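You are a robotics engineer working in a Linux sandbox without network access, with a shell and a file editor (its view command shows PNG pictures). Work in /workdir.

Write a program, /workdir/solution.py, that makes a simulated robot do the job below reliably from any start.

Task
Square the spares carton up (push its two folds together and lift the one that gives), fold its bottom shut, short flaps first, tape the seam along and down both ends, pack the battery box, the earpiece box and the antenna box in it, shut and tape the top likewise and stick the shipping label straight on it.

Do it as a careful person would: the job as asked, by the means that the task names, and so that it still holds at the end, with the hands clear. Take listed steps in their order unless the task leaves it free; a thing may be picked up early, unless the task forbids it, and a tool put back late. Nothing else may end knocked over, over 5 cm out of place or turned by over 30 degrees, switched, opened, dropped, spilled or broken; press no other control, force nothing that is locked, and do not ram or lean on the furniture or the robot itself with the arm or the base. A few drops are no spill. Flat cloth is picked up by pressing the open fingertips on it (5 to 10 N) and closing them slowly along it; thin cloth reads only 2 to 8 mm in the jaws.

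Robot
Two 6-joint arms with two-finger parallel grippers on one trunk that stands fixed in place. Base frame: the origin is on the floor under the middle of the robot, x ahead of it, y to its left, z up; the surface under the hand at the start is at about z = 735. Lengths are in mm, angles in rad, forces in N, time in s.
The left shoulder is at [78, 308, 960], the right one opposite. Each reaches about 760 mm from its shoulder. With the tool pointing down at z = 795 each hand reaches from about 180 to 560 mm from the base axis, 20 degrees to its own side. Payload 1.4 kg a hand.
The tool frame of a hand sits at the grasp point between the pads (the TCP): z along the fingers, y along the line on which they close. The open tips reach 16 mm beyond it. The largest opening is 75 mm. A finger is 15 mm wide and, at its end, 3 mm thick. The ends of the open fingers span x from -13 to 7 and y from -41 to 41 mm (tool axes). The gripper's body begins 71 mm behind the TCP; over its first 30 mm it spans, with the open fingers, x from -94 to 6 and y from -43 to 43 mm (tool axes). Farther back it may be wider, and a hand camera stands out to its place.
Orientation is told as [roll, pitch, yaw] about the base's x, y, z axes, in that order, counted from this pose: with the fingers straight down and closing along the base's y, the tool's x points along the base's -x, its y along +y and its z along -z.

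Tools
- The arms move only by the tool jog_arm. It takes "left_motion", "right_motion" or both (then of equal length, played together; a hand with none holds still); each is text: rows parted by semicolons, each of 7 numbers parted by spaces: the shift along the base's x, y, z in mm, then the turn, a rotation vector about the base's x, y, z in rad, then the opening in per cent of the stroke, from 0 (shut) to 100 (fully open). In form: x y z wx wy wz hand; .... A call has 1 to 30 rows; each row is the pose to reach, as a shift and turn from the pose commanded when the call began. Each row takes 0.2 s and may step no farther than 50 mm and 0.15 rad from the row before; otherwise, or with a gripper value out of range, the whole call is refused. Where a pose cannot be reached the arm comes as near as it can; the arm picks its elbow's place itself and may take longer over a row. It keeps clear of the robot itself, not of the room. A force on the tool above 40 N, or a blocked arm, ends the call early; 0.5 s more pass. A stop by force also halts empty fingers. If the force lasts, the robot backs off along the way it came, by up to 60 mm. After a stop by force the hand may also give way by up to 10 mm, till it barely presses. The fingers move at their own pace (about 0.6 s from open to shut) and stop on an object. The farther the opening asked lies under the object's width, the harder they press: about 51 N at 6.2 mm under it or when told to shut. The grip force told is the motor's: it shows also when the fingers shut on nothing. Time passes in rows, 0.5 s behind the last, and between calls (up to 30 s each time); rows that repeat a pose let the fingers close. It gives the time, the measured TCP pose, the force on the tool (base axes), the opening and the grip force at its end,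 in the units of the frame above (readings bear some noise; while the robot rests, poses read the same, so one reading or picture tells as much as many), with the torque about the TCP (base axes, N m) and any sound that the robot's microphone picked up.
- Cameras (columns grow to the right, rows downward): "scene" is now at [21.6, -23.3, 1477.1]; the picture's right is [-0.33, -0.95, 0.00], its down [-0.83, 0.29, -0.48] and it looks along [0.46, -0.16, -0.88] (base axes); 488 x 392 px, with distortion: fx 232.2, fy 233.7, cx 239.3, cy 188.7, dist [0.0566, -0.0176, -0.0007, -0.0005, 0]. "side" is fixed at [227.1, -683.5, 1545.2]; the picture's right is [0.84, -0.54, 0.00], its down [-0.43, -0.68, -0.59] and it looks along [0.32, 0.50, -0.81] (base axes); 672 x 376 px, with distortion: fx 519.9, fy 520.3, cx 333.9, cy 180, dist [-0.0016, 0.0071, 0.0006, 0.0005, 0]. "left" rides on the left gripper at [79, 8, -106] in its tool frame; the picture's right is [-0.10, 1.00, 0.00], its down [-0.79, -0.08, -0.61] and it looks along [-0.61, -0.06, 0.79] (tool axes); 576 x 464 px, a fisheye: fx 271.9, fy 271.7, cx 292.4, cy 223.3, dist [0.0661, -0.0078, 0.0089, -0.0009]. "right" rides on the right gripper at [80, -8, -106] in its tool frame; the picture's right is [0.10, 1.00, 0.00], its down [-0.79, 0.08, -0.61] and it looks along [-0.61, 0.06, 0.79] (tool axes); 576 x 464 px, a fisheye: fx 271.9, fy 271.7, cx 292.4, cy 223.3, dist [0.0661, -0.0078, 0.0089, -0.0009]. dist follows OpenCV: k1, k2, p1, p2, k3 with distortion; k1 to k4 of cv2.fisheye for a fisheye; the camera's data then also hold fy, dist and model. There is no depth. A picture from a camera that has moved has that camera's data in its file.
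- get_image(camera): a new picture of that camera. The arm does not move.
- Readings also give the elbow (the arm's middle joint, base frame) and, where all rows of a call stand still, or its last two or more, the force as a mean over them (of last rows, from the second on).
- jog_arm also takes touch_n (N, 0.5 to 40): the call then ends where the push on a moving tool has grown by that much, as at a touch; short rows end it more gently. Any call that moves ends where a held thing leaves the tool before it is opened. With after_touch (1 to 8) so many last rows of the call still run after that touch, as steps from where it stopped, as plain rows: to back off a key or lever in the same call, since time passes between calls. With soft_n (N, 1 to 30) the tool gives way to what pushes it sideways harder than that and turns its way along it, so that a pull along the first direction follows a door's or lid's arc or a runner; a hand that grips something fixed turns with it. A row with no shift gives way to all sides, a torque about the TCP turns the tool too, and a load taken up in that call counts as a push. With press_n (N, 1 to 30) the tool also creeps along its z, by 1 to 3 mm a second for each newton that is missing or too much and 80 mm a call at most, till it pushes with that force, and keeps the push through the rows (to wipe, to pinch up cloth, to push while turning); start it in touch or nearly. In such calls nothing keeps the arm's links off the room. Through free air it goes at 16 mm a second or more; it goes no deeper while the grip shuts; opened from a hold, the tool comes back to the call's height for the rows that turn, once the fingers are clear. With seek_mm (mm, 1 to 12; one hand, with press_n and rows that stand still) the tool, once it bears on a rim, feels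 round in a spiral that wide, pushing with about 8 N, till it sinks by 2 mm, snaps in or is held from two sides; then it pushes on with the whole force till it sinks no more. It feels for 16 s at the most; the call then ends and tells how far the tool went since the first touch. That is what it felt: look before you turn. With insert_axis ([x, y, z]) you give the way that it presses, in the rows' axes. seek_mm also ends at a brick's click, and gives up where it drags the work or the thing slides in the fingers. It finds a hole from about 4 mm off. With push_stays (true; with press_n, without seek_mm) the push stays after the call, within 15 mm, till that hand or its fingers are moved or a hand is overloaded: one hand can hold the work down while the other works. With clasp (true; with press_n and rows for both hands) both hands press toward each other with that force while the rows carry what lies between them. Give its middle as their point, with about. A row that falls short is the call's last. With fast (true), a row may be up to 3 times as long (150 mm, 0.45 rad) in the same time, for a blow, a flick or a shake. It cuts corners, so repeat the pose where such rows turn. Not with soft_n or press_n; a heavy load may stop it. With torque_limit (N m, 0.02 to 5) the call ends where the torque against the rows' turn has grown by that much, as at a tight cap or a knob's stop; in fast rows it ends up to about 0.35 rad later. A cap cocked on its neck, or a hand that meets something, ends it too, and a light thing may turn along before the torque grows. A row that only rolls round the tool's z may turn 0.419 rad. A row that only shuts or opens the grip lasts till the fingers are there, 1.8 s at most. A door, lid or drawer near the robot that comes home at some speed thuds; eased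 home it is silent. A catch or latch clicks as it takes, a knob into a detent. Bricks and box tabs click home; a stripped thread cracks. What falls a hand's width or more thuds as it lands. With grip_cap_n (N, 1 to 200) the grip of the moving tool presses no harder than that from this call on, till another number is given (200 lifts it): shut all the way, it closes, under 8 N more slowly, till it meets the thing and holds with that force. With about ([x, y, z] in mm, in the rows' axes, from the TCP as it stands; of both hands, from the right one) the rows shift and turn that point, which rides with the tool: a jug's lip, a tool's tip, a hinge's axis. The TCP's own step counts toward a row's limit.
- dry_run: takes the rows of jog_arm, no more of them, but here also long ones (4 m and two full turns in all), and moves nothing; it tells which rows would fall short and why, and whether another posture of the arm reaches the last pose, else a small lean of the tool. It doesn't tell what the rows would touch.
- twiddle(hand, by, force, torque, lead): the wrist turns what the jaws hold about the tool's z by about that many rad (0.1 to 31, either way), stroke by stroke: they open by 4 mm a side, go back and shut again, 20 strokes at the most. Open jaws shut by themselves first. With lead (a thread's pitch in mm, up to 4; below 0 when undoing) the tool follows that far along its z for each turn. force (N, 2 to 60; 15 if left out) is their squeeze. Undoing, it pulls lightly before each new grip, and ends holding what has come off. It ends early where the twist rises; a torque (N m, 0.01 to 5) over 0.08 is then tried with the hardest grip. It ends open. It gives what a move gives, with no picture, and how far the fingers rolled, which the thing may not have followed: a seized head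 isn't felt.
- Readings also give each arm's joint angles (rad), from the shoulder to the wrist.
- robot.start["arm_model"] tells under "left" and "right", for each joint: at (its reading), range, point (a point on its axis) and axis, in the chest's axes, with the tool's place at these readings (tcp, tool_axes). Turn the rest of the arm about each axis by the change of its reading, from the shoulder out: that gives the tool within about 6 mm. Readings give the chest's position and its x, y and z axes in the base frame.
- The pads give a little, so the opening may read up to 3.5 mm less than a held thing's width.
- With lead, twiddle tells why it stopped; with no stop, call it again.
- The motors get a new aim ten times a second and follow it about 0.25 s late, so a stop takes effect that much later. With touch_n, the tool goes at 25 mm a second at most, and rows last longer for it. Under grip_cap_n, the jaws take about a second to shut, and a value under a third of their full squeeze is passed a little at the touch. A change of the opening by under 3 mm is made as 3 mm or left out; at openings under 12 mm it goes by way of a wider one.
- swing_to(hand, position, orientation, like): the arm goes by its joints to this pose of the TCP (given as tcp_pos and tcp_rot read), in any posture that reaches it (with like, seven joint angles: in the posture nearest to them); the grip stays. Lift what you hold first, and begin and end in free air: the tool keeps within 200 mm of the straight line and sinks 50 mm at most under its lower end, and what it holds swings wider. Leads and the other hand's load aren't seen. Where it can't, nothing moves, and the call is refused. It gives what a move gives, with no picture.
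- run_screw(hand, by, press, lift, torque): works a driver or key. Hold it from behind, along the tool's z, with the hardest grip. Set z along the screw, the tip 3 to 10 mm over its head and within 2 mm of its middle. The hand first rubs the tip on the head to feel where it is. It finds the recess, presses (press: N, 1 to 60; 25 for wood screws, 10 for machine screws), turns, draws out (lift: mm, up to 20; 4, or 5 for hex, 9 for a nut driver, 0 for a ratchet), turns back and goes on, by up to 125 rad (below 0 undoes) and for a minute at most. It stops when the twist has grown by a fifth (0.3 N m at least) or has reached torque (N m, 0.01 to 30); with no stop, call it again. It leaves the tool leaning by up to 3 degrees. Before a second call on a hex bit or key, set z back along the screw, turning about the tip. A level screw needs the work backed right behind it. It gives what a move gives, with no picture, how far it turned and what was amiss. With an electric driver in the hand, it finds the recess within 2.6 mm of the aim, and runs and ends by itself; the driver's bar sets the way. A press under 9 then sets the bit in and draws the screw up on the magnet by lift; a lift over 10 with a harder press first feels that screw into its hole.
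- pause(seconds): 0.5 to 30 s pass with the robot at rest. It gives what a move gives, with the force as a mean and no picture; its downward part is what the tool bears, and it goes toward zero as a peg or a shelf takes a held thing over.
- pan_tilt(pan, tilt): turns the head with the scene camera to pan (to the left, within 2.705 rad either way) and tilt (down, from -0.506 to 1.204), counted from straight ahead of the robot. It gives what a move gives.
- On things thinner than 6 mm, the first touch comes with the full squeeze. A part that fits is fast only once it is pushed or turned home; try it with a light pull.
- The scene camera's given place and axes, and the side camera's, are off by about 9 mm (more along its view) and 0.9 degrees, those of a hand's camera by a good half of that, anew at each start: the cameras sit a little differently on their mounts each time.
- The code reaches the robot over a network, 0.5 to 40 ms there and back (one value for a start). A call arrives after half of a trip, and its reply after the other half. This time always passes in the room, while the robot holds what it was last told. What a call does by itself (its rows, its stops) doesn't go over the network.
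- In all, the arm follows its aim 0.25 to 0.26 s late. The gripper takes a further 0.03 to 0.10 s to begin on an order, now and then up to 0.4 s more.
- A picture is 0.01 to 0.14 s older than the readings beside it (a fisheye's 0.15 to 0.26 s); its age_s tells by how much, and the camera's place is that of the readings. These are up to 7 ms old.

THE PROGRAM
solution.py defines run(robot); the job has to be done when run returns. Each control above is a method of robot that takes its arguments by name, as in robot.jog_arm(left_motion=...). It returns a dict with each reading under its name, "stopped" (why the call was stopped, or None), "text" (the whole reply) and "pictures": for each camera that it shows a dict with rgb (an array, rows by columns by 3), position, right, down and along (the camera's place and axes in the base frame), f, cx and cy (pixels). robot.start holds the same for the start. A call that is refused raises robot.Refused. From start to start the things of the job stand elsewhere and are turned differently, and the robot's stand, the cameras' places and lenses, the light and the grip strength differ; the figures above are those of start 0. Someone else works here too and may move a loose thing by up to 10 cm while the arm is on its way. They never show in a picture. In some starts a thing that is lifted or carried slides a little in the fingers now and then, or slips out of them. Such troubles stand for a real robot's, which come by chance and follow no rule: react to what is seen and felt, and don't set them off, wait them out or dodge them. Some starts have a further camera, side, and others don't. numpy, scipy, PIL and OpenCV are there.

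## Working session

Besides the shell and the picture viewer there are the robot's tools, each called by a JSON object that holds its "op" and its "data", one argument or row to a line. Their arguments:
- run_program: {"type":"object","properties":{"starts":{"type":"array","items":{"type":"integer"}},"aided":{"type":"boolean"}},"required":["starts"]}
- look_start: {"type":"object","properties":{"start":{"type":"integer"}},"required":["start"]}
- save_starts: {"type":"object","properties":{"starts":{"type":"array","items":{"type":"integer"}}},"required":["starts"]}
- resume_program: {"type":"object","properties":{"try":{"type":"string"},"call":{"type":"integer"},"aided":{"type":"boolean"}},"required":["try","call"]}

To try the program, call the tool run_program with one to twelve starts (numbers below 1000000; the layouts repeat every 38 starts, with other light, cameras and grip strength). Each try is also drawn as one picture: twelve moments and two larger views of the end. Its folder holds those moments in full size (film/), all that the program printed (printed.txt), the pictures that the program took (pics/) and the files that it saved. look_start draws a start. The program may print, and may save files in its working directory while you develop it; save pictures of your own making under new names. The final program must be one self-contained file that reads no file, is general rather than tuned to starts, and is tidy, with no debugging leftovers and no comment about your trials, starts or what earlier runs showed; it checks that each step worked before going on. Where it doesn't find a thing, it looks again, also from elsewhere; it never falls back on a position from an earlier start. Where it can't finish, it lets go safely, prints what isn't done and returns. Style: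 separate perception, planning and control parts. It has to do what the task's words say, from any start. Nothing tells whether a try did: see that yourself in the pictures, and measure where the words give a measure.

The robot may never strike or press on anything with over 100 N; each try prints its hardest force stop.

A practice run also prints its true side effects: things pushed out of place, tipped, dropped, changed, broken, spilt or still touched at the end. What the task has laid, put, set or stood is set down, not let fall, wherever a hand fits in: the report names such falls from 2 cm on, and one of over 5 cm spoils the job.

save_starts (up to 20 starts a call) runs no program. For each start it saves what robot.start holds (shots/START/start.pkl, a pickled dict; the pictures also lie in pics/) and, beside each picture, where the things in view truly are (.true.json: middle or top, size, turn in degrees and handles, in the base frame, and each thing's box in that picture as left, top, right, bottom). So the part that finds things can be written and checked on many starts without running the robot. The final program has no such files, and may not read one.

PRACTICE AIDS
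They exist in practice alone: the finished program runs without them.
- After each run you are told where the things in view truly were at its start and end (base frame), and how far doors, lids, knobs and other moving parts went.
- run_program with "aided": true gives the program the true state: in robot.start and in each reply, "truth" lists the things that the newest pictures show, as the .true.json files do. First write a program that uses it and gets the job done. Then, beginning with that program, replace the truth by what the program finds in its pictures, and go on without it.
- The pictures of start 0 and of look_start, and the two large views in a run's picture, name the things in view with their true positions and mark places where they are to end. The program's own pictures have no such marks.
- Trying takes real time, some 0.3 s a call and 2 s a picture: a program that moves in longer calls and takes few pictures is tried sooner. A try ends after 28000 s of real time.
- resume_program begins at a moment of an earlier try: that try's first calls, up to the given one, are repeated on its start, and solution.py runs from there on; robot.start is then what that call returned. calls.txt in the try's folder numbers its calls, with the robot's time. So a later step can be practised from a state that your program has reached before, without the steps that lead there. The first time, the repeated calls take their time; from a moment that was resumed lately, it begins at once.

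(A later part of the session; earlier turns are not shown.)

```bash
cd /workdir/dev; cat kin.py cam.py plan.py
```

```text
import numpy as np
from scipy.spatial.transform import Rotation as Rot

EX, EY, EZ = np.eye(3)
DOWN = np.diag([-1.0, 1.0, -1.0])          # tool axes with the fingers straight down
AHEAD = np.array([[0, 0, 1.0], [0, 1, 0], [-1, 0, 0]])
BASE = {'left': np.array([60.0, 300.0, 960.0]), 'right': np.array([60.0, -300.0, 960.0])}
LIMIT_LO = np.array([-2.58, -1.535, -1.535, -1.535, -1.535, -2.059])
LIMIT_HI = np.array([2.58, 2.059, 1.483, 1.535, 1.535, 2.059])
UPPER, FORE, FORE_BEND = 264.0, np.hypot(245, 60), np.arctan2(60, 245)

def vec(*a): return np.array(a, float)
def unit(v): return np.asarray(v, float) / np.linalg.norm(v)
def rot(axis, angle): return Rot.from_rotvec(unit(axis) * angle).as_matrix()
def rx(a): return rot(EX, a)
def ry(a): return rot(EY, a)
def rz(a): return rot(EZ, a)
def rotvec(R): return Rot.from_matrix(R).as_rotvec()
def from_rpy(rpy): return Rot.from_euler('xyz', rpy).as_matrix() @ DOWN
def to_rpy(R): return Rot.from_matrix(R @ DOWN).as_euler('xyz')

def frame(z, x):
    z = unit(z); x = unit(x - z * (np.asarray(x) @ z))
    return np.column_stack([x, np.cross(z, x), z])

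def joints_of(hand, q):
    s = 1 if hand == 'right' else -1
    return vec(s * q[0], q[1], q[3] - np.pi / 2, q[4], s * (q[5] - np.pi / 2), s * q[6])

def readings_of(hand, a):
    s = 1 if hand == 'right' else -1
    return [s * a[0], a[1], 0.0, a[2] + np.pi / 2, a[3], s * a[4] + np.pi / 2, s * a[5]]

def chain(hand, a):
    R = rz(a[0]); pts = [BASE[hand] + R @ vec(20, 0, 0)]
    for turn, link in ((ry(a[1]), (0, 0, 264)), (ry(a[2]), (245, 0, 60)), (ry(a[3]), (74, 0, 0)),
                       (rz(-a[4]) @ rx(a[5]), (166.3, 0, -44))):
        R = R @ turn
        pts.append(pts[-1] + R @ vec(*link))
    return pts, R @ AHEAD

def fk(hand, a):
    pts, R = chain(hand, a)
    return pts[-1], R

def ik(hand, p, R):
    """Joint angles and the least margin to a limit in rad (below 0: out of reach)."""
    w = p - 166.3 * R[:, 2] - 44 * R[:, 0] - BASE[hand]
    a0 = np.arctan2(w[1], w[0])
    M = rz(-a0) @ R @ AHEAD.T
    a4 = -np.arcsin(np.clip(M[1, 0], -1, 1))
    pitch = np.arctan2(-M[2, 0], M[0, 0])
    a5 = np.arctan2(-M[1, 2], M[1, 1])
    r = np.hypot(w[0], w[1]) - 20 - 74 * np.cos(pitch)
    h = w[2] + 74 * np.sin(pitch)
    d = np.hypot(r, h)
    c = (d * d - UPPER ** 2 - FORE ** 2) / (2 * UPPER * FORE)
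    bend = np.arccos(np.clip(c, -1, 1))
    a1 = np.arctan2(r, h) - np.arctan2(FORE * np.sin(bend), UPPER + FORE * np.cos(bend))
    a2 = bend - np.pi / 2 + FORE_BEND
    a = vec(a0, a1, a2, pitch - a1 - a2, a4, a5)
    margin = min((a - LIMIT_LO).min(), (LIMIT_HI - a).min(), (UPPER + FORE - 8 - d) / 100)
    return a, margin

def jacobian(hand, a):
    """6 x 6: shift of the TCP in mm and turn in rad for a unit turn of each joint."""
    pts, _ = chain(hand, a)
    R1 = rz(a[0]); R4 = R1 @ ry(a[1] + a[2] + a[3])
    axes = [EZ, R1 @ EY, R1 @ EY, R1 @ EY, -R4 @ EZ, R4 @ rz(-a[4]) @ EX]
    at = [BASE[hand], pts[0], pts[1], pts[2], pts[3], pts[3]]
    return np.column_stack([np.r_[np.cross(z, pts[-1] - o), z] for z, o in zip(axes, at)])

def between(a, b, share):
    return a[0] + (b[0] - a[0]) * share, Rot.from_rotvec(rotvec(b[1] @ a[1].T) * share).as_matrix() @ a[1]
import numpy as np, cv2
from kin import *

class View:
    """One picture with its camera: maps between pixels and the base frame."""
    def __init__(self, pic):
        self.rgb = pic.get('rgb')
        self.pos = np.array(pic['position'], float)
        u, _, vt = np.linalg.svd(np.column_stack([pic['right'], pic['down'], pic['along']]))
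        self.R = u @ vt
        self.f = vec(pic['f'], pic.get('fy', pic['f']))
        self.c = vec(pic['cx'], pic['cy'])
        self.dist = np.array(pic.get('dist', np.zeros(5)), float)
        self.fisheye = pic.get('model') == 'fisheye'

    def project(self, pts):
        pts = np.asarray(pts, float)
        q = (pts.reshape(-1, 3) - self.pos) @ self.R
        k = self.dist
        if self.fisheye:
            r = np.hypot(q[:, 0], q[:, 1]) + 1e-9
            t = np.minimum(np.arctan2(r, q[:, 2]), 1.7)
            t2 = t * t
            xy = q[:, :2] * (t * (1 + t2 * (k[0] + t2 * (k[1] + t2 * (k[2] + t2 * k[3])))) / r)[:, None]
        else:
            xy = q[:, :2] / np.maximum(q[:, 2:], 1e-3)
            x, y = xy.T
            r2 = np.minimum(x * x + y * y, 3.5)
            g = 1 + r2 * (k[0] + r2 * (k[1] + r2 * k[4]))
            xy = np.column_stack([x * g + 2 * k[2] * x * y + k[3] * (r2 + 2 * x * x),
                                  y * g + k[2] * (r2 + 2 * y * y) + 2 * k[3] * x * y])
        return (xy * self.f + self.c).reshape(pts.shape[:-1] + (2,))

    def rays(self, px):
        px = np.asarray(px, float)
        xy = (px.reshape(-1, 2) - self.c) / self.f
        k = self.dist
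        if self.fisheye:
            d = np.hypot(*xy.T) + 1e-9
            t = d.copy()
            for _ in range(12):
                t2 = t * t
                t = d / (1 + t2 * (k[0] + t2 * (k[1] + t2 * (k[2] + t2 * k[3]))))
            q = np.column_stack([xy * (np.sin(t) / d)[:, None], np.cos(t)])
        else:
            xy = cv2.undistortPoints(xy[:, None], np.eye(3), k)[:, 0]
            q = np.column_stack([xy, np.ones(len(xy))])
            q /= np.linalg.norm(q, axis=1)[:, None]
        return (q @ self.R.T).reshape(px.shape[:-1] + (3,))

    def on_plane(self, px, z, normal=EZ):
        d = self.rays(px)
        return self.pos + d * ((z - self.pos @ normal) / (d @ normal))[..., None]

    def sample(self, pts, image=None):
        px = self.project(pts).astype(np.float32)
        return cv2.remap(self.rgb if image is None else image, px[..., 0], px[..., 1], cv2.INTER_LINEAR)
import numpy as np
from kin import *

def turns(axis, angle):
    """Rotation matrices about a coordinate axis for an array of angles."""
    angle = np.asarray(angle, float)
    R = np.zeros(angle.shape + (3, 3))
    i, j = (axis + 1) % 3, (axis + 2) % 3
    R[..., axis, axis] = 1
    R[..., i, i] = R[..., j, j] = np.cos(angle)
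    R[..., j, i] = np.sin(angle)
    R[..., i, j] = -np.sin(angle)
    return R

def links(hand, a):
    """Shoulder, elbow, start of the forearm, wrist and TCP, and the tool's axes, for joint angles (..., 6)."""
    R = turns(2, a[..., 0])
    shoulder = BASE[hand] + R @ vec(20, 0, 0)
    R = R @ turns(1, a[..., 1])
    elbow = shoulder + R @ vec(0, 0, 264)
    R = R @ turns(1, a[..., 2])
    fore, wrist = elbow + R @ vec(40, 0, 55), elbow + R @ vec(245, 0, 60)
    R = R @ turns(1, a[..., 3])
    hub = wrist + R @ vec(74, 0, 0)
    R = R @ turns(2, -a[..., 4]) @ turns(0, a[..., 5])
    return shoulder, elbow, fore, wrist, hub + R @ vec(166.3, 0, -44), R @ AHEAD

def solve(hand, p, R):
    """Joint angles for poses (..., 3), (..., 3, 3), and the least margin to a limit in rad."""
    w = p - 166.3 * R[..., 2] - 44 * R[..., 0] - BASE[hand]
    a0 = np.arctan2(w[..., 1], w[..., 0])
    M = turns(2, -a0) @ R @ AHEAD.T
    pitch = np.arctan2(-M[..., 2, 0], M[..., 0, 0])
    r, h = np.hypot(w[..., 0], w[..., 1]) - 20 - 74 * np.cos(pitch), w[..., 2] + 74 * np.sin(pitch)
    d = np.hypot(r, h)
    bend = np.arccos(np.clip((d * d - UPPER ** 2 - FORE ** 2) / (2 * UPPER * FORE), -1, 1))
    a1 = np.arctan2(r, h) - np.arctan2(FORE * np.sin(bend), UPPER + FORE * np.cos(bend))
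    a2 = bend - np.pi / 2 + FORE_BEND
    a = np.stack([a0, a1, a2, pitch - a1 - a2, -np.arcsin(np.clip(M[..., 1, 0], -1, 1)),
                  np.arctan2(-M[..., 1, 2], M[..., 1, 1])], -1)
    return a, np.minimum(np.minimum(a - LIMIT_LO, LIMIT_HI - a).min(-1), (UPPER + FORE - 8 - d) / 100)

HAND_BALLS = np.array([(-44, 0, -200, 42), (-44, 0, -150, 42), (-66, 0, -92, 42), (-26, 0, -92, 42),
                       (79, 0, -106, 20), (35, 0, -125, 14)], float)
FINGER_BALLS = np.array([(-3, 2, 9, 8), (-8, 5, -8, 13), (-18, 9, -32, 20), (-34, 12, -58, 26)], float)

def tool_balls(opening, held=None):
    """Balls (x, y, z, radius in tool axes) that cover the hand and what it holds."""
    finger = FINGER_BALLS + vec(0, opening / 2, 0, 0)
    return np.vstack([HAND_BALLS, finger, finger * vec(1, -1, 1, 1)] + ([] if held is None else [held]))

def arm_balls(hand, a, tool):
    shoulder, elbow, fore, wrist, p, R = links(hand, a)
    arm = [shoulder + (elbow - shoulder) * k for k in (0.3, 0.55, 0.8, 1)] + [fore + (wrist - fore) * k for k in (0, 0.25, 0.5, 0.75, 1)]
    at = np.concatenate([np.stack(arm, -2), p[..., None, :] + tool[:, :3] @ np.swapaxes(R, -1, -2)], -2)
    return at, np.r_[[40] * 4, [37] * 4, 40, tool[:, 3]]

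class Block:
    """A box in the room: its middle, its axes and its half sizes."""
    def __init__(self, middle, R, half):
        self.middle, self.R, self.half = np.array(middle, float), R, np.array(half, float)
    def gap(self, pts):
        d = np.abs((pts - self.middle) @ self.R) - self.half
        return np.linalg.norm(np.maximum(d, 0), axis=-1) + np.minimum(d.max(-1), 0)

class Balls:
    def __init__(self, at, radii):
        self.at, self.radii = at, radii
    def gap(self, pts):
        d2 = (pts * pts).sum(-1)[..., None] - 2 * pts @ self.at.T + (self.at * self.at).sum(-1)
        return (np.sqrt(np.maximum(d2, 0)) - self.radii).min(-1)

PLATFORM = Block((-32, 0, 593), np.eye(3), (200, 390, 300))
MAST = Block((0, 0, 1250), np.eye(3), (50, 50, 350))

def clearance(hand, a, tool, obstacles):
    """The least distance between the arm and the room, or its own hand and upper arm."""
    at, radii = arm_balls(hand, a, tool)
    gaps = [(o.gap(at) - radii).min(-1) for o in obstacles]
    gaps.append((PLATFORM.gap(at[..., 4:, :]) - radii[4:] - 5).min(-1))
    gaps.append((MAST.gap(at) - radii).min(-1))
    own = np.linalg.norm(at[..., :3, None, :] - at[..., None, 10:, :], axis=-1) - 40 - radii[10:]
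    foot = np.linalg.norm(at[..., 9:, :] - BASE[hand], axis=-1) - 60 - radii[9:]
    return np.min(gaps + [own.min((-1, -2)), foot.min(-1)], 0)

def route(hand, start, goal, tool, obstacles, margin=25.0, level=None):
    """A short way through joint space that keeps clear; near its ends it may be as close as they are."""
    rng = np.random.default_rng(0)
    ends = np.array([start, goal])
    end_gap = clearance(hand, ends, tool, obstacles) - 3
    end_at = links(hand, ends)[4]

    def rate(ways, steps):
        share = np.linspace(0, 1, steps)[:, None]
        a = (ways[:, :-1, None] * (1 - share) + ways[:, 1:, None] * share).reshape(len(ways), -1, 6)
        p = links(hand, a)[4]
        need = np.minimum(margin, (end_gap + 0.25 * np.linalg.norm(p[..., None, :] - end_at, axis=-1)).min(-1))
        short = np.maximum(need - clearance(hand, a, tool, obstacles), 0).max(-1)
        length = np.linalg.norm(np.diff(p, axis=1), axis=-1).sum(-1) + 150 * np.linalg.norm(np.diff(a, axis=1), axis=-1).sum(-1)
        return short, length + 300 * short

    way = start + (goal - start) * np.linspace(0, 1, 5)[:, None]
    short, cost = rate(way[None], 12)
    if short[0] == 0:
        return ends
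    for spread in (0.5, 0.5, 0.35, 0.25, 0.15, 0.1, 0.06, 0.6, 0.6, 0.4, 0.4, 0.25, 0.15, 0.1, 0.05):
        ways = np.repeat(way[None], 100, 0)
        ways[1:, 1:-1] += spread * (0.6 * rng.normal(size=(99, 1, 6)) + 0.5 * rng.normal(size=(99, 3, 6))) * vec(0.6, 0.7, 0.7, 1, 1, 1)
        ways[:, 1:-1] = np.clip(ways[:, 1:-1], LIMIT_LO + vec(0.1, 0.1, 0.4, 0.1, 0.2, 0.1), LIMIT_HI - vec(0.1, 0.1, 0.1, 0.1, 0.2, 0.1))
        short, cost = rate(ways, 8)
        way, short = ways[cost.argmin()], short[cost.argmin()]
        if short < 2 and spread < 0.07:
            break
    return way if short < 0.5 * margin else None

def attitudes(tilts=range(0, 81, 10), headings=range(0, 360, 15), rolls=range(0, 360, 30)):
    """Tool axes (n, 3, 3): tilted from straight down toward a heading, then rolled; all in degrees."""
    grid = np.radians([(t, h, r) for t in tilts for h in (headings if t else [0]) for r in rolls])
    return turns(2, grid[:, 1]) @ turns(1, -grid[:, 0]) @ DOWN @ turns(2, grid[:, 2])

def ease(hand, p, R, tool, obstacles):
    """How well each of n ways (p: n, m, 3; R: n, m, 3, 3) suits an arm: 1 is roomy, below 0 impossible."""
    a, margin = solve(hand, p, R)
    score = np.minimum(margin.min(-1) / 0.4, 1.5)
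    if a.shape[1] > 1:
        score[np.abs(np.diff(a, axis=1)).max((1, 2)) > 1.6] = -1
    good = score > 0
    if good.any():
        room = np.minimum(clearance(hand, a[good], tool, obstacles).min(-1) / 30, 1.5)
        score[good] = np.minimum(score[good], room) + 0.1 * np.maximum(score[good], room) * (room > 0)
    return score

def best_attitude(hand, tips, tool, obstacles, choices=None):
    """The fixed tool axes with which the fingertips best pass through these points."""
    R = (attitudes() if choices is None else choices)[:, None]
    p = np.asarray(tips)[None] - 16 * R[..., 2]
    score = ease(hand, p, np.broadcast_to(R, p.shape + (3,)), tool, obstacles)
    return R[score.argmax(), 0], score.max()

def sweep(hand, tips, R, tool):
    """The room that an arm takes while its fingertips pass through these points."""
    at, radii = arm_balls(hand, solve(hand, tips - 16 * R[:, 2], np.broadcast_to(R, tips.shape + (3,)))[0], tool)
    return Balls(at.reshape(-1, 3), np.tile(radii, len(tips)))

def best_pair(first, ways, tools, obstacles, tries=6):
    """Tool axes for both hands; ways: hand -> choices of fingertip paths. Gives hand -> (path, axes), and their ease."""
    second = 'left' if first == 'right' else 'right'
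    R = attitudes()
    ranked = {}
    for hand in (first, second):
        tips = np.array(ways[hand])[:, None]
        p = (tips - 16 * R[None, :, None, :, 2]).reshape((-1,) + tips.shape[2:])
        axes = np.broadcast_to(np.tile(R, (len(tips), 1, 1))[:, None], p.shape + (3,))
        score = ease(hand, p, axes, tools[hand], obstacles)
        order = np.argsort(-score)[:400]
        ranked[hand] = p[order], axes[order], score[order]
    best = -9, None
    (p1, R1, s1), (p2, R2, s2) = ranked[first], ranked[second]
    at, radii = arm_balls(second, solve(second, p2, R2)[0], tools[second])
    for i in range(0, 400, 8):
        if s1[i] > best[0]:
            tips = p1[i] + 16 * R1[i, 0, :, 2]
            room = (sweep(first, tips, R1[i, 0], tools[first]).gap(at) - radii).min((1, 2))
            score = np.minimum(np.minimum(s2, s1[i]), room / 40) + 0.02 * s2
            j = score.argmax()
            if score[j] > best[0]:
                best = score[j], {first: (tips, R1[i, 0]), second: (p2[j] + 16 * R2[j, 0, :, 2], R2[j, 0])}
    return best[1], best[0]
```

```bash
cd /workdir/dev; cat ctl.py dbg.py tape.py
```

```text
import numpy as np
from kin import *
from cam import View
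from plan import *

HANDS = ('left', 'right')
STIFFNESS = vec(80, 80, 80, 10, 10, 10) * 1000.0     # N mm / rad
NONE = np.zeros(3)

class Aim:
    """Where a hand is to be (p, R), its opening, and the force it is to exert there."""
    def __init__(self, p=None, R=None, grip=None, push=None):
        self.p, self.R, self.grip, self.push = p, R, grip, push
    def after(self, last):
        return Aim(*(getattr(last, k) if getattr(self, k) is None else getattr(self, k) for k in ('p', 'R', 'grip', 'push')))

class Body:
    def __init__(self, robot):
        self.robot = robot
        self.state = robot.start
        self.cmd = {h: self.pose(h) for h in HANDS}
        self.aim = {h: Aim(*self.pose(h), min(100.0, self.state[h + '_width'] / 0.749), NONE) for h in HANDS}
        self.load = {h: (0.0, NONE) for h in HANDS}       # weight in N and its middle in tool axes
        self.held = {h: None for h in HANDS}
        self.room = {'table': [Block((700, 0, 700), np.eye(3), (500, 1200, 35))]}
        self.trim = {h: np.zeros(6) for h in HANDS}
        self.point = {h: NONE for h in HANDS}             # where the push acts, in tool axes

    def pose(self, hand):
        return np.array(self.state[hand + '_tcp_pos'], float), from_rpy(self.state[hand + '_tcp_rot'])
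    def width(self, hand): return self.state[hand + '_width']
    def joints(self, hand): return ik(hand, *self.pose(hand))[0]

    def wrench(self, hand):
        """What the hand exerts, from how far its joints are bent off their aim."""
        a = self.joints(hand)
        torque = STIFFNESS * (ik(hand, *self.cmd[hand])[0] - a)
        return np.linalg.solve(jacobian(hand, a).T, torque)

    def force(self, hand):
        a = self.joints(hand)
        weight, middle = self.load[hand]
        J = jacobian(hand, a)
        torque = STIFFNESS * (ik(hand, *self.cmd[hand])[0] - a) - J.T @ np.r_[weight * EZ, np.cross(self.pose(hand)[1] @ middle, weight * EZ)]
        w = vec(1, 1, 1, 6, 6, 6)
        at = J[:3] + np.cross(J[3:].T, self.pose(hand)[1] @ self.point[hand]).T
        return np.linalg.lstsq(at.T * w[:, None], torque * w, rcond=None)[0]

    def look(self, camera):
        return View(self.robot.get_image(camera=camera)['pictures'][camera])

    def command(self, hand, aim):
        a, margin = ik(hand, aim.p, aim.R)
        if margin < -0.003:
            raise RuntimeError('%s out of reach %s %s %.2f' % (hand, aim.p, np.degrees(a), margin))
        weight, middle = self.load[hand]
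        wrench = np.r_[aim.push + weight * EZ, np.cross(aim.R @ middle, weight * EZ) + np.cross(aim.R @ self.point[hand], aim.push)]
        a = a + jacobian(hand, a).T @ wrench / STIFFNESS + self.trim[hand]
        return fk(hand, np.clip(a, LIMIT_LO + vec(0, 0, 0.25, 0, 0, 0) + 0.01, LIMIT_HI - 0.01))

    def play(self, aims, **options):
        """aims: hand -> list of Aim, one for each 0.2 s; long steps are split."""
        n = max(len(r) for r in aims.values())
        rows = {h: [] for h in aims}
        last = {h: self.cmd[h] for h in aims}
        for i in range(n):
            now = {h: r[min(i, len(r) - 1)] for h, r in aims.items()}
            goal = {h: self.command(h, now[h]) for h in aims}
            parts = 1 + int(max(max(np.linalg.norm(goal[h][0] - last[h][0]) / 48,
                                    np.linalg.norm(rotvec(goal[h][1] @ last[h][1].T)) / 0.145) for h in aims))
            for h in aims:
                rows[h] += [(*between(last[h], goal[h], k / parts), now[h]) for k in range(1, parts + 1)]
            last = goal
        for i in range(0, len(rows[h]), 30):
            args = {}
            for h, r in rows.items():
                p0, R0 = self.cmd[h]
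                args[h + '_motion'] = '; '.join('%.2f %.2f %.2f %.4f %.4f %.4f %.1f' % (
                    *(p - p0), *rotvec(R @ R0.T), aim.grip) for p, R, aim in r[i:i + 30])
            self.state = self.robot.jog_arm(**args, **options)
            cut = self.state['stopped'] or any('out of reach' in k for k in self.state)
            for h, r in rows.items():
                p, R, aim = r[i:i + 30][-1]
                self.cmd[h] = self.pose(h) if cut else (p, R)
                self.aim[h] = Aim(*self.pose(h), aim.grip, NONE) if cut else aim
            if cut:
                if not self.state['stopped']: raise RuntimeError('out of reach')
                return False
        return True

    def go(self, left=None, right=None, step=35.0, turn=0.13, ramp=4.0, **options):
        """Straight moves through lists of Aim; the two hands' lists run in step."""
        ways = {h: [w] if isinstance(w, Aim) else list(w) for h, w in zip(HANDS, (left, right)) if w is not None}
        last = {h: self.aim[h] for h in ways}
        rows = {h: [] for h in ways}
        for i in range(max(len(w) for w in ways.values())):
            goal = {h: w[min(i, len(w) - 1)].after(last[h]) for h, w in ways.items()}
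            n = 1 + int(0.999 * max(max(np.linalg.norm(goal[h].p - last[h].p) / step,
                                        np.linalg.norm(rotvec(goal[h].R @ last[h].R.T)) / turn,
                                        np.linalg.norm(goal[h].push - last[h].push) / ramp) for h in ways))
            for h in ways:
                a, b = last[h], goal[h]
                rows[h] += [Aim(*between((a.p, a.R), (b.p, b.R), k / n), b.grip, a.push + (b.push - a.push) * k / n)
                            for k in range(1, n + 1)]
            last = goal
        return self.play(rows, **options)

    def balls(self, hand, grip=None):
        return tool_balls(0.75 * (self.aim[hand].grip if grip is None else grip), self.held[hand])

    def around(self, hand, without=()):
        """All that this arm has to keep clear of."""
        other = HANDS[hand == 'left']
        things = [b for name, blocks in self.room.items() if name not in without for b in blocks]
        at, radii = arm_balls(other, self.joints(other), self.balls(other))
        return things + [Balls(at, radii + 15)]

    def travel(self, hand, goal, step=45.0, turn=0.14, margin=25.0):
        """Takes a hand through free air to an Aim, round what stands in the way."""
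        last = self.aim[hand]
        goal = goal.after(last)
        self.command(hand, goal)
        way = route(hand, ik(hand, last.p, last.R)[0], ik(hand, goal.p, goal.R)[0],
                    self.balls(hand, max(last.grip, goal.grip)), self.around(hand), margin)
        if way is None:
            raise RuntimeError('no free way for the %s arm' % hand)
        fine = np.vstack([np.linspace(a, b, 60) for a, b in zip(way, way[1:])])
        p, R = links(hand, fine)[4:]
        used = np.r_[0, np.cumsum(np.maximum(np.linalg.norm(np.diff(p, axis=0), axis=1) / step,
                                             np.linalg.norm(np.diff(R, axis=0), axis=(1, 2)) / 1.414 / turn))]
        marks = np.linspace(0, used[-1], int(used[-1]) + 2)[1:]
        joints = np.column_stack([np.interp(marks, used, f) for f in fine.T])
        return self.play({hand: [Aim(*fk(hand, a), goal.grip, NONE) for a in joints]})

    def jaws(self, left=None, right=None, **options):
        return self.go(*(None if g is None else Aim(grip=g) for g in (left, right)), **options)
import pickle,os,sys,json,time,traceback,numpy as np
np.set_printoptions(precision=1,suppress=True,linewidth=200)
_f=None
def log(*a):
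    global _f
    if _f is None: _f=open('log.txt','a')
    print(*a,file=_f,flush=True)
class Spy:
    """dev wrapper: logs every call"""
    def __init__(s,robot):
        s._r=robot; s.start=robot.start; s.Refused=robot.Refused; s.n=0; s.truth={}; s.hist=open('hist.pkl','ab'); s.last=robot.start
        s._t(robot.start); s.t0=time.time()
    def _t(s,r):
        for t in r.get('truth') or []: s.truth[t['name']]=t
    def __getattr__(s,name):
        f=getattr(s._r,name)
        def g(**kw):
            s.n+=1
            try: r=f(**kw)
            except s.Refused as e:
                log('#%d %s REFUSED %s'%(s.n,name,e)); raise
            s._t(r)
            if r.get('truth'): s.last=r
            pickle.dump((s.n,name,kw,{k:v for k,v in r.items() if k!='pictures'}),s.hist); s.hist.flush()
            if name!='get_image':
                hs=[h for h in('left','right') if h+'_motion' in kw or kw.get('hand')==h]
                o={k:v for k,v in kw.items() if 'motion' not in k}
                known=('stopped','text','t','truth','pictures','chest position','chest axes','head pan, tilt')
                ex={k:v for k,v in r.items() if k not in known and not any(k==h+x for h in('left','right') for x in('_tcp_pos','_tcp_rot','_wrist_force','_torque','_width','_grip_force','_joint angles','_elbow','_mean force'," joints allow a turn about the tool's z of"))}
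                log('#%d t%.0f'%(s.n,r.get('t',0)),name if name!='jog_arm' else '',o or '',*['%s %s F%s w%.1f'%(h[0].upper(),np.array(r[h+'_tcp_pos']).round().astype(int),np.array(r[h+'_wrist_force']).round().astype(int),r[h+'_width']) for h in hs if h+'_tcp_pos' in r],'STOP '+str(r['stopped']) if r.get('stopped') else '',ex or '')
            else: log('#%d pic %s'%(s.n,kw['camera']))
            return r
        return g
    def carton(s,tag=''):
        T=s.truth
        log(tag,'CARTON',{k.replace('spares carton','').replace(' flap','').strip():(t.get('now') if 'now' in t else (t.get('centre',t.get('top')),t.get('yaw'),t.get('tilt'))) for k,t in T.items() if 'carton' in k})
    def brief(s,tag=''):
        T=s.truth; g=lambda k:T.get('spares carton '+k,{}).get('now','?')
        c=T.get('spares carton',{})
        log('   ',tag,'carton',c.get('centre'),c.get('yaw'),c.get('tilt'),'wall',g('left wall'),g('right wall'),'bot LRFB',[g(k+' bottom flap') for k in('left','right','front','back')],'top',[g(k+' top flap') for k in('left','right','front','back')])
def keep(B,extra=None):
    """remember the controller state after this call, for resume"""
    pickle.dump((B.robot.n,np.array(B.state['left_tcp_pos']+B.state['right_tcp_pos']),B.state['t'],{k:v for k,v in B.__dict__.items() if k not in('robot','state')},B.robot.truth,extra),open('keep.pkl','ab'))
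def restore(B,run,call):
    import glob
    f=open(glob.glob('/workdir/runs/'+run+'*')[0]+'/keep.pkl','rb'); got=None
    while True:
        try: k=pickle.load(f)
        except EOFError: break
        if k[0]<=call: got=k
    B.__dict__.update(got[3]); B.robot.truth={**got[4],**B.robot.truth}; B.robot.n=call
    if 'left_tcp_pos' in B.state: log('restore err',np.abs(got[1]-np.array(B.state['left_tcp_pos']+B.state['right_tcp_pos'])).max())
    return got[5]
def watch(B):
    old=B.play
    def play(*a,**k):
        r=old(*a,**k); d=B.__dict__.pop('play'); keep(B); B.play=d; return r
    B.play=play
from job import *
ROLLER=vec(140,-49.5,0); GRIP_AT=vec(-54,-17,-4); GUN_MIDDLE=vec(33,-5,0)
GUN_BALLS=np.array([(31,7.5,0,58),(140,-49.5,15,14),(140,-49.5,-15,14),(120,-35,15,18),(120,-35,-15,18),(92,-25,0,30),(-90,-17,0,18),(-115,-17,0,18),(-140,-17,0,18)],float)
def grasp_axes(tilt,roll): return att(tilt,0,roll)
def hold_gun(B,GR):
    loc=lambda p:(p-GRIP_AT)@GR
    B.load['right']=(5.4,loc(GUN_MIDDLE)); B.point['right']=loc(ROLLER); B.held['right']=np.c_[loc(GUN_BALLS[:,:3]),GUN_BALLS[:,3]]
def drop_gun(B):
    B.load['right']=(0.0,NONE); B.point['right']=NONE; B.held['right']=None
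def gun_axes(heading,phi):
    s,c=np.sin(d(phi)),np.cos(d(phi))
    return rz(heading)@np.column_stack([(s,0,-c),(c,0,s),(0,-1,0)])
def gun_aim(S,GR,s,z,phi,push=None,n=0):
    G=S.R@gun_axes(0,phi)
    return Aim(S.o+s*S.a+n*S.b+z*EZ+G@(GRIP_AT-ROLLER),G@GR,0,push)
def gun_now(B,S,GR):
    p,R=B.pose('right'); G=S.R.T@R@GR.T
    return (S.R.T@(p-S.o)+G@(ROLLER-GRIP_AT)).round(),round(np.degrees(np.arctan2(G[0,0],-G[2,0])))
def gun_true(robot,S):
    if 'handles' not in robot.truth['red tape gun']: return '?'
    T=robot.truth['red tape gun']; c=S.R.T@(vec(*T['centre'])-S.o); h=S.R.T@(vec(*T['handles'][0])-S.o)-c
    phi=np.arctan2(-h[0],h[2])-np.arctan2(17,93); s,k=np.sin(phi),np.cos(phi)
    return (c+140*vec(s,0,-k)-49.5*vec(k,0,s)+vec(0,-h[1]*140/93,0)).round(),round(np.degrees(phi)),'n',int(c[1]),int(h[1])
def take_gun(B,c,yaw,GR):
    G=rz(yaw); p=c+G@GRIP_AT; R=G@GR
    B.travel('right',Aim(p+70*EZ,R,60)); B.go(right=Aim(p),step=15); B.go(right=[Aim(grip=g) for g in(40,30,0,0,0)])
    hold_gun(B,GR); B.go(right=Aim(p+30*EZ),step=10)
def put_gun(B,c,yaw,GR):
    G=rz(yaw); p=c+G@GRIP_AT; R=G@GR
    B.go(right=Aim(p+30*EZ,R),step=25,turn=0.1); B.go(right=Aim(p),step=10); drop_gun(B); B.go(right=[Aim()]+[Aim(grip=g) for g in(30,45,60)]); B.go(right=Aim(p+70*EZ),step=25)
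```

```bash
cd /workdir/dev; cat job.py
```

```text
from dbg import *
from ctl import *
TABLE=735.0
def tip(p,R,**k): return Aim(p-16*R[:,2],R,**k)
def tip_of(B,h):
    p,R=B.pose(h); return p+16*R[:,2]
def truth_carton(robot):
    """centre and axes (u,v,w) from the live truth"""
    T={t['name']:t for t in robot.last.get('truth') or []}
    g=lambda k:vec(*T['spares carton'+k]['centre']) if 'spares carton'+k in T else None
    W=[T[k] for k in T if k.endswith('wall')]
    if not W: return None
    v=-unit(T['spares carton left wall']['axis'] if 'spares carton left wall' in T else W[0]['axis'])
    t=np.radians(W[0]['now'] if 'back' not in W[0]['name'] else 180-W[0]['now']); d=86.75*vec(np.cos(t),np.sin(t))
    P=[(g(k),q) for k,q in(('',-d),(' back wall',d),(' left wall',(-121.75,0)),(' right wall',(121.75,0))) if g(k) is not None]
    if len(P)<2: return None
    X=np.array([p for p,_ in P]); Q=np.array([(q[0],0,q[1]) for _,q in P])
    R=Rot.align_vectors(np.r_[X-X.mean(0),[200*v]],np.r_[Q-Q.mean(0),[200*EY]])[0].as_matrix()
    return X.mean(0)-R@Q.mean(0),R
def say(robot,tag):
    k=truth_carton(robot); T=robot.truth; g=lambda k:T.get('spares carton '+k,{}).get('now','?')
    s='?' if k is None else 'o %s yaw %.0f tip %.0f roll %.0f'%(k[0].round().astype(int),np.degrees(np.arctan2(k[1][1,0],k[1][0,0])),np.degrees(np.arctan2(-k[1][2,1],k[1][2,2])),np.degrees(k[1][2,0]))
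    log('   ',tag,s,'w',g('left wall'),'bot',*[g(k+' bottom flap') for k in('left','right','front','back')],'top',*[g(k+' top flap') for k in('left','right','front','back')])
def clasp_tool(n,m,beta,roll):
    z=np.cos(np.radians(beta))*n+np.sin(np.radians(beta))*m
    return z
d=np.radians
def truth_room(B,robot):
    for t in robot.truth.values():
        if 'carton' not in t['name'] and 'size' in t and 'centre' in t:
            B.room[t['name']]=[Block(t['centre'],rz(d(t.get('yaw',0))),vec(*t['size'])/2)]
    k=truth_carton(robot)
    if k is not None: B.room['carton']=[Block(k[0],k[1],(124,133,89))]
def tell(R):
    z=R[:,2]; t=np.degrees(np.arccos(-z[2])); h=np.degrees(np.arctan2(z[1],z[0]))
    Q=(rz(d(h))@ry(-d(t))@DOWN).T@R
    return '(t%.0f h%.0f r%.0f)'%(t,h,np.degrees(np.arctan2(Q[1,0],Q[0,0])))
class Stand:
    """a standing carton: middle of its rim, yaw"""
    def __init__(s,x,y,rim,yaw):
        s.o=vec(x,y,rim); s.R=rz(yaw); s.a,s.b=s.R[:,0],s.R[:,1]
        s.sides={'s-':(-s.a,121.75,87),'s+':(s.a,121.75,87),'l-':(-s.b,86.75,122),'l+':(s.b,86.75,122)}
    def at(s,side,inward,up,along=0):
        n,h,_=s.sides[side]; return s.o+n*(h-inward)+up*EZ+along*np.cross(EZ,n)
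    def wall(s,side):
        n,h,w=s.sides[side]; H=(s.o[2]-TABLE)/2
        return Block(s.o+n*h-H*EZ,np.column_stack([n,np.cross(EZ,n),EZ]),(2,w,H))
    def flap(s,side,angle=0):
        n,h,w=s.sides[side]; t=np.cross(EZ,n); Q=rot(t,-d(angle))@np.column_stack([n,t,EZ])
        return Block(s.o+n*h+Q[:,2]*43,Q,(2,w,43))
    def walls(s): return [s.wall(k) for k in s.sides]
def truth_stand(robot):
    c,R=truth_carton(robot); yaw=np.arctan2(R[1,0],R[0,0])
    if np.cos(yaw+0.6)<0: yaw+=np.pi
    return Stand(c[0],c[1],c[2]+49,yaw)
def att(t,h,r): return rz(d(h))@ry(-d(t))@DOWN@rz(d(r))
def pinch_plan(B,hand,S,side,angles,obstacles,alongs=(-45,-20,0,20,45)):
    n,h,w=S.sides[side]; t=np.cross(EZ,n); P=[];Rs=[];par=[]
    for s in alongs:
        for lean in range(-60,61,10):
            for roll in(1,-1):
                z=-np.cos(d(lean))*EZ+np.sin(d(lean))*t; R0=frame(z,roll*np.cross(n,z))
                Q=[rot(t,-d(f)) for f in angles]
                p=[S.at(side,0,0,s)+q@EZ*68 for q in Q]; R=[q@R0 for q in Q]
                P.append([p[0]+45*Q[0][:,2]]+p); Rs.append([R[0]]+R); par.append((s,lean,roll))
    P,Rs=np.array(P),np.array(Rs)
    sc=np.min([ease(hand,P[:,:2],Rs[:,:2],tool_balls(45),obstacles),ease(hand,P[:,1:],Rs[:,1:],tool_balls(4),obstacles),
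               ease(hand,P[:,1:2],Rs[:,1:2],HAND_BALLS,[S.flap(side,angles[0])])+0.3],0)
    i=sc.argmax(); log('pinch',hand,side,par[i],'%.2f'%sc[i],tell(Rs[i,1]))
    return [Aim(p,R) for p,R in zip(P[i],Rs[i])]
def pinch(B,hand,way,press=3):
    B.travel(hand,Aim(way[0].p,way[0].R,60))
    B.go(**{hand:way[1]},step=15)
    B.go(**{hand:[Aim(grip=g) for g in(30,10,0,0,0)]})
    if way[2:]: B.go(**{hand:[Aim(a.p,a.R,push=-press*EZ) for a in way[2:]]},turn=0.06)
def unpinch(B,hand):
    B.go(**{hand:[Aim(grip=g,push=NONE) for g in(15,30,45,60)]})
    B.go(**{hand:Aim(B.aim[hand].p-45*B.aim[hand].R[:,2]+15*EZ)},step=15)
def push_flap(robot,B,hand,side,way,others,S=None,verbose=True):
    if S is None: B.look('scene'); S=truth_stand(robot)
    T=np.array([S.at(side,*w) for w in way])
    R,sc=best_attitude(hand,T,tool_balls(0),B.around(hand,['carton'])+others); log('push',hand,side,tell(R),'%.2f'%sc)
    B.travel(hand,tip(T[0],R,grip=0))
    for w,t in zip(way[1:],T[1:]):
        B.go(**{hand:tip(t,R)},step=12)
        if verbose: B.look('scene'); say(robot,w); log(B.force(hand))
    return R
TIPPING=((0,-20,0,0,0),(10,-12,.1,0,.5),(25,-8,.35,2,.5),(40,-6,.6,5,.7),(55,-5,.85,8,1),(65,-4,1,8,1),(65,-3,1,0,0),(73,-2,1,0,0),(81,-1,1,0,-.3),(89,-1,1,0,-.5))
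def tipping_plan(B,c,yaw0,goal,yaw1,far=133,hands=HANDS):
    """c: middle of the lying carton's walls; far: from there to its far end"""
    p0=vec(c[0],c[1],TABLE)+rz(yaw0)@EY*far; p1=vec(goal[0],goal[1],TABLE)-rz(yaw1)@EY*89
    par=[(s,t,roll) for s in(-60,-40,-20,0,20,40) for t in range(-60,61,10) for roll in(1,-1)]
    P=[];Rs=[]
    for s,t,roll in par:
        z=np.cos(d(t))*EY-np.sin(d(t))*EX; R0=frame(z,roll*np.cross(EZ,z))
        def pose(a,f,k,dz,ft):
            C=rz(yaw0+(yaw1-yaw0)*k)@rx(-d(a))
            return p0+(p1-p0)*k+dz*EZ+C@(vec(s,-48-far,176)+rx(d(f))@vec(0,-66,0)),C@rx(d(ft))@R0
        p,R=pose(0,0,0,0,-20); out=[(p-rz(yaw0)@vec(0,50,0)+8*EZ,R),(p,R)]+[pose(a,f,k,dz,f) for a,f,k,dz,_ in TIPPING]
        out.append((out[-1][0]+55*EZ,out[-1][1]))
        P.append([o[0] for o in out]); Rs.append([o[1] for o in out])
    P,Rs=np.array(P),np.array(Rs); body=[Block(c,rz(yaw0),(124,133,89))]
    best=(-9,)
    for hand in hands:
        sc=np.minimum(ease(hand,P,Rs,tool_balls(10),[b for k,v in B.room.items() if k!='carton' for b in v]),ease(hand,P[:,1:2],Rs[:,1:2],HAND_BALLS,body)+0.3)
        i=sc.argmax(); log('tipping',hand,par[i],'%.2f'%sc[i])
        if sc[i]>best[0]: best=sc[i],hand,P[i],Rs[i]
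    return best[1:]
def tip_up(robot,B,hand,P,R):
    go=lambda w,**k:B.go(**{hand:w},**k)
    B.travel(hand,Aim(P[0],R[0],70)); go(Aim(P[1]),step=15)
    go([Aim(grip=25)]*3+[Aim(P[1]+(P[2]-P[1])*k,R[2],g) for k,g in((.25,18),(.5,12),(.75,6),(1,0),(1,0),(1,0))])
    B.look('scene'); say(robot,'pinched')
    for i in range(3,len(P)-1):
        go(Aim(P[i],R[i],push=TIPPING[i-2][4]*EZ),step=12,turn=0.05)
        B.look('scene'); say(robot,TIPPING[i-2][0])
    go([Aim(grip=g,push=NONE) for g in(8,16,24,32,40)]); go(Aim(P[-1]),step=15)
    B.look('scene'); say(robot,'stood')
def fold_plan(B,hand,S,side,way,share,obstacles,alongs=(0,),tilts0=(20,35,50,60,70),tilts1=(10,20,30,40,50,60),lean=None):
    """way: (inward, up); the tilt goes from a first to a last value as share tells"""
    n=S.sides[side][0]
    g=np.array([(a,t0,t1,h,r) for a in alongs for t0 in tilts0 for t1 in tilts1 if t1<=t0 for h in range(-120,121,15) for r in(-90,-60,-30,0,30,60,90)],float)
    tilt=d(g[:,1:2]+(g[:,2:3]-g[:,1:2])*np.array(share))
    R=turns(2,d(g[:,3:4]))@turns(1,-tilt)@DOWN@turns(2,d(g[:,4:5]))
    T=np.array([S.at(side,*w) for w in way])+g[:,0,None,None]*np.cross(EZ,n)
    P=T-16*R[...,2]
    sc=ease(hand,P,R,tool_balls(0),obstacles)
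    if lean is not None: sc=np.minimum(sc,lean(R[...,2]@n/-R[...,2,2]))
    i=sc.argmax(); log('fold',hand,side,g[i],'%.2f'%sc[i])
    return [Aim(p,r,0,NONE) for p,r in zip(P[i],R[i])]
def walk(robot,B,hand,way,tags,every=1):
    for i,(a,t) in enumerate(zip(way,tags)):
        B.go(**{hand:a},step=12,turn=0.08)
        if i%every==every-1 or i==len(way)-1: B.look('scene'); say(robot,t); log(B.force(hand))
def see(robot,B,angles={}):
    B.look('scene'); S=truth_stand(robot); B.room['carton']=S.walls()+[S.flap(k,angles.get(k,0)) for k in S.sides]; return S
def crease_plan(B,hand,S,side,obstacles,angles=(0,0,12,25,38,50,60,75,92,110,128,145,160)):
    """the shut fingers lie across the flap's edge from inside and bear it down, then go on with their tips"""
    n=S.sides[side][0]; t=np.cross(EZ,n); h0=np.degrees(np.arctan2(n[1],n[0]))
    g=np.array([(s,t0,t1,h,h1,r) for s in(-20,0,20) for t0 in(58,62,66) for t1 in(20,25,30) for h in range(-20,21,10) for h1 in(0,.5,1) for r in(0,)],float)
    s,t0,t1,h,h1,r=g.T[:,:,None]; f=d(np.array(angles,float)); k=np.clip((np.array(angles)-56)/50,0,1)
    R=turns(2,d(h0+h*(1+(h1-1)*k)))@turns(1,-d(t0+(t1-t0)*k))@DOWN@turns(2,d(r*(1-k)))
    along=np.cos(f)[:,None]*EZ-np.sin(f)[:,None]*n; out=np.sin(f)[:,None]*EZ+np.cos(f)[:,None]*n
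    z=R[...,2]; over=np.maximum((z*out).sum(-1),0)[...,None]
    T=S.at(side,0,0)+s[...,None]*t+(85-24*np.sqrt(1-over**2))*along+(24*over+6)*out+24*(z[:,:1]@t)[...,None]*t
    T[:,0]+=25*EZ
    P=T-16*z
    sc=ease(hand,P,R,tool_balls(0),obstacles)
    i=sc.argmax(); log('crease',hand,side,g[i],'%.2f'%sc[i],tell(R[i,0]),tell(R[i,-1]))
    return [Aim(p,q,0,-EZ*np.interp(a,(0,25,60,90),(7,6,4.5,3))*(j>0)) for j,(p,q,a) in enumerate(zip(P[i],R[i],angles))],angles
def grip_long(B,S,s=-70,tilt=55):
    """left hand pinches the far long flap near the near-left end"""
    R=S.R@att(tilt,0,0); p=S.at('l+',0,66)+s*S.a
    return [Aim(p+45*EZ,R),Aim(p,R)]
def move_stand(B,hand,S,S2,push=0):
    a=B.aim[hand]; Q=S2.R@S.R.T
    B.go(**{hand:Aim(S2.o+Q@(a.p-S.o),Q@a.R,push=push*EZ)},step=10,turn=0.04)
def short_flap(robot,B,S,side,down,hold=8,verbose=False,skip=False):
    W,tags=crease_plan(B,'right',S,side,B.around('right',['carton'])+[b for k in S.sides if k!=side for b in(S.flap(k,115*(k in down)),S.wall(k))])
    B.travel('right',W[0])
    if skip: W=W[:1]+[Aim(W[7].p+25*EZ,W[7].R,0,NONE)]*6+W[7:]
    if verbose: walk(robot,B,'right',W[1:],tags[1:],2)
    else: B.go(right=W[1:],step=8,turn=0.06)
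    robot.pause(seconds=hold)
    B.go(right=[Aim(w.p,w.R,push=NONE) for w in W[-2:6:-1]]+[Aim(W[0].p,W[0].R)],step=25)

def long_plan(B,S,side,obstacles,angles=(0,0,10,20,32,45,57,70,82,92)):
    """the left hand's shut fingers lie aslant across the long flap's edge and bear it down"""
    n=S.sides[side][0]; t=S.a; sign=np.sign(n@S.b); h0=np.degrees(np.arctan2(t[1],t[0]))
    g=np.array([(s,t0,t1,h,h1) for s in(-85,-65,-45,-25) for t0 in(66,70,74,78) for t1 in(30,40,50) for h in(30,40,50,60) for h1 in(0,.5,1)],float)
    g=g[np.tan(d(g[:,1]))*np.sin(d(g[:,3]))>np.tan(d(58))]
    s,t0,t1,h,h1=g.T[:,:,None]; f=d(np.array(angles,float)); k=np.clip((np.array(angles)-50)/40,0,1)
    R=turns(2,d(h0+sign*h*(1+(h1-1)*k)))@turns(1,-d(t0+(t1-t0)*k))@DOWN
    along=np.cos(f)[:,None]*EZ-np.sin(f)[:,None]*n; out=np.sin(f)[:,None]*EZ+np.cos(f)[:,None]*n
    z=R[...,2]; over=np.maximum((z*out).sum(-1)/np.sqrt(1-(z@t)**2),0)[...,None]
    T=S.at(side,0,4)+s[...,None]*t+(85-22*np.sqrt(1-over**2))*along+(22*over+6)*out+22*((z[:,:1]@t)/np.sqrt(1-(z[:,:1]@t)**2))[...,None]*t
    T[:,0]+=25*EZ
    P=T-16*z
    sc=ease('left',P,R,tool_balls(0),obstacles)
    i=sc.argmax(); log('long',side,g[i],'%.2f'%sc[i],tell(R[i,0]),tell(R[i,-1]))
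    return [Aim(p,q,0,(-EZ*np.interp(a,(0,25,60,90),(10,11,8,6))-n*np.interp(a,(0,10,20,45),(0,3,3,0)))*(j>0)) for j,(p,q,a) in enumerate(zip(P[i],R[i],angles))],angles
def hold_both(S,s=-70,tilt=55,push=12):
    R=S.R@att(tilt,0,0); p=S.o+s*S.a+10*EZ
    return [tip(p+70*EZ,R,grip=100,push=NONE),tip(p+35*EZ,R,grip=100,push=-3*EZ),tip(p,R,grip=100,push=-push*EZ)]
```

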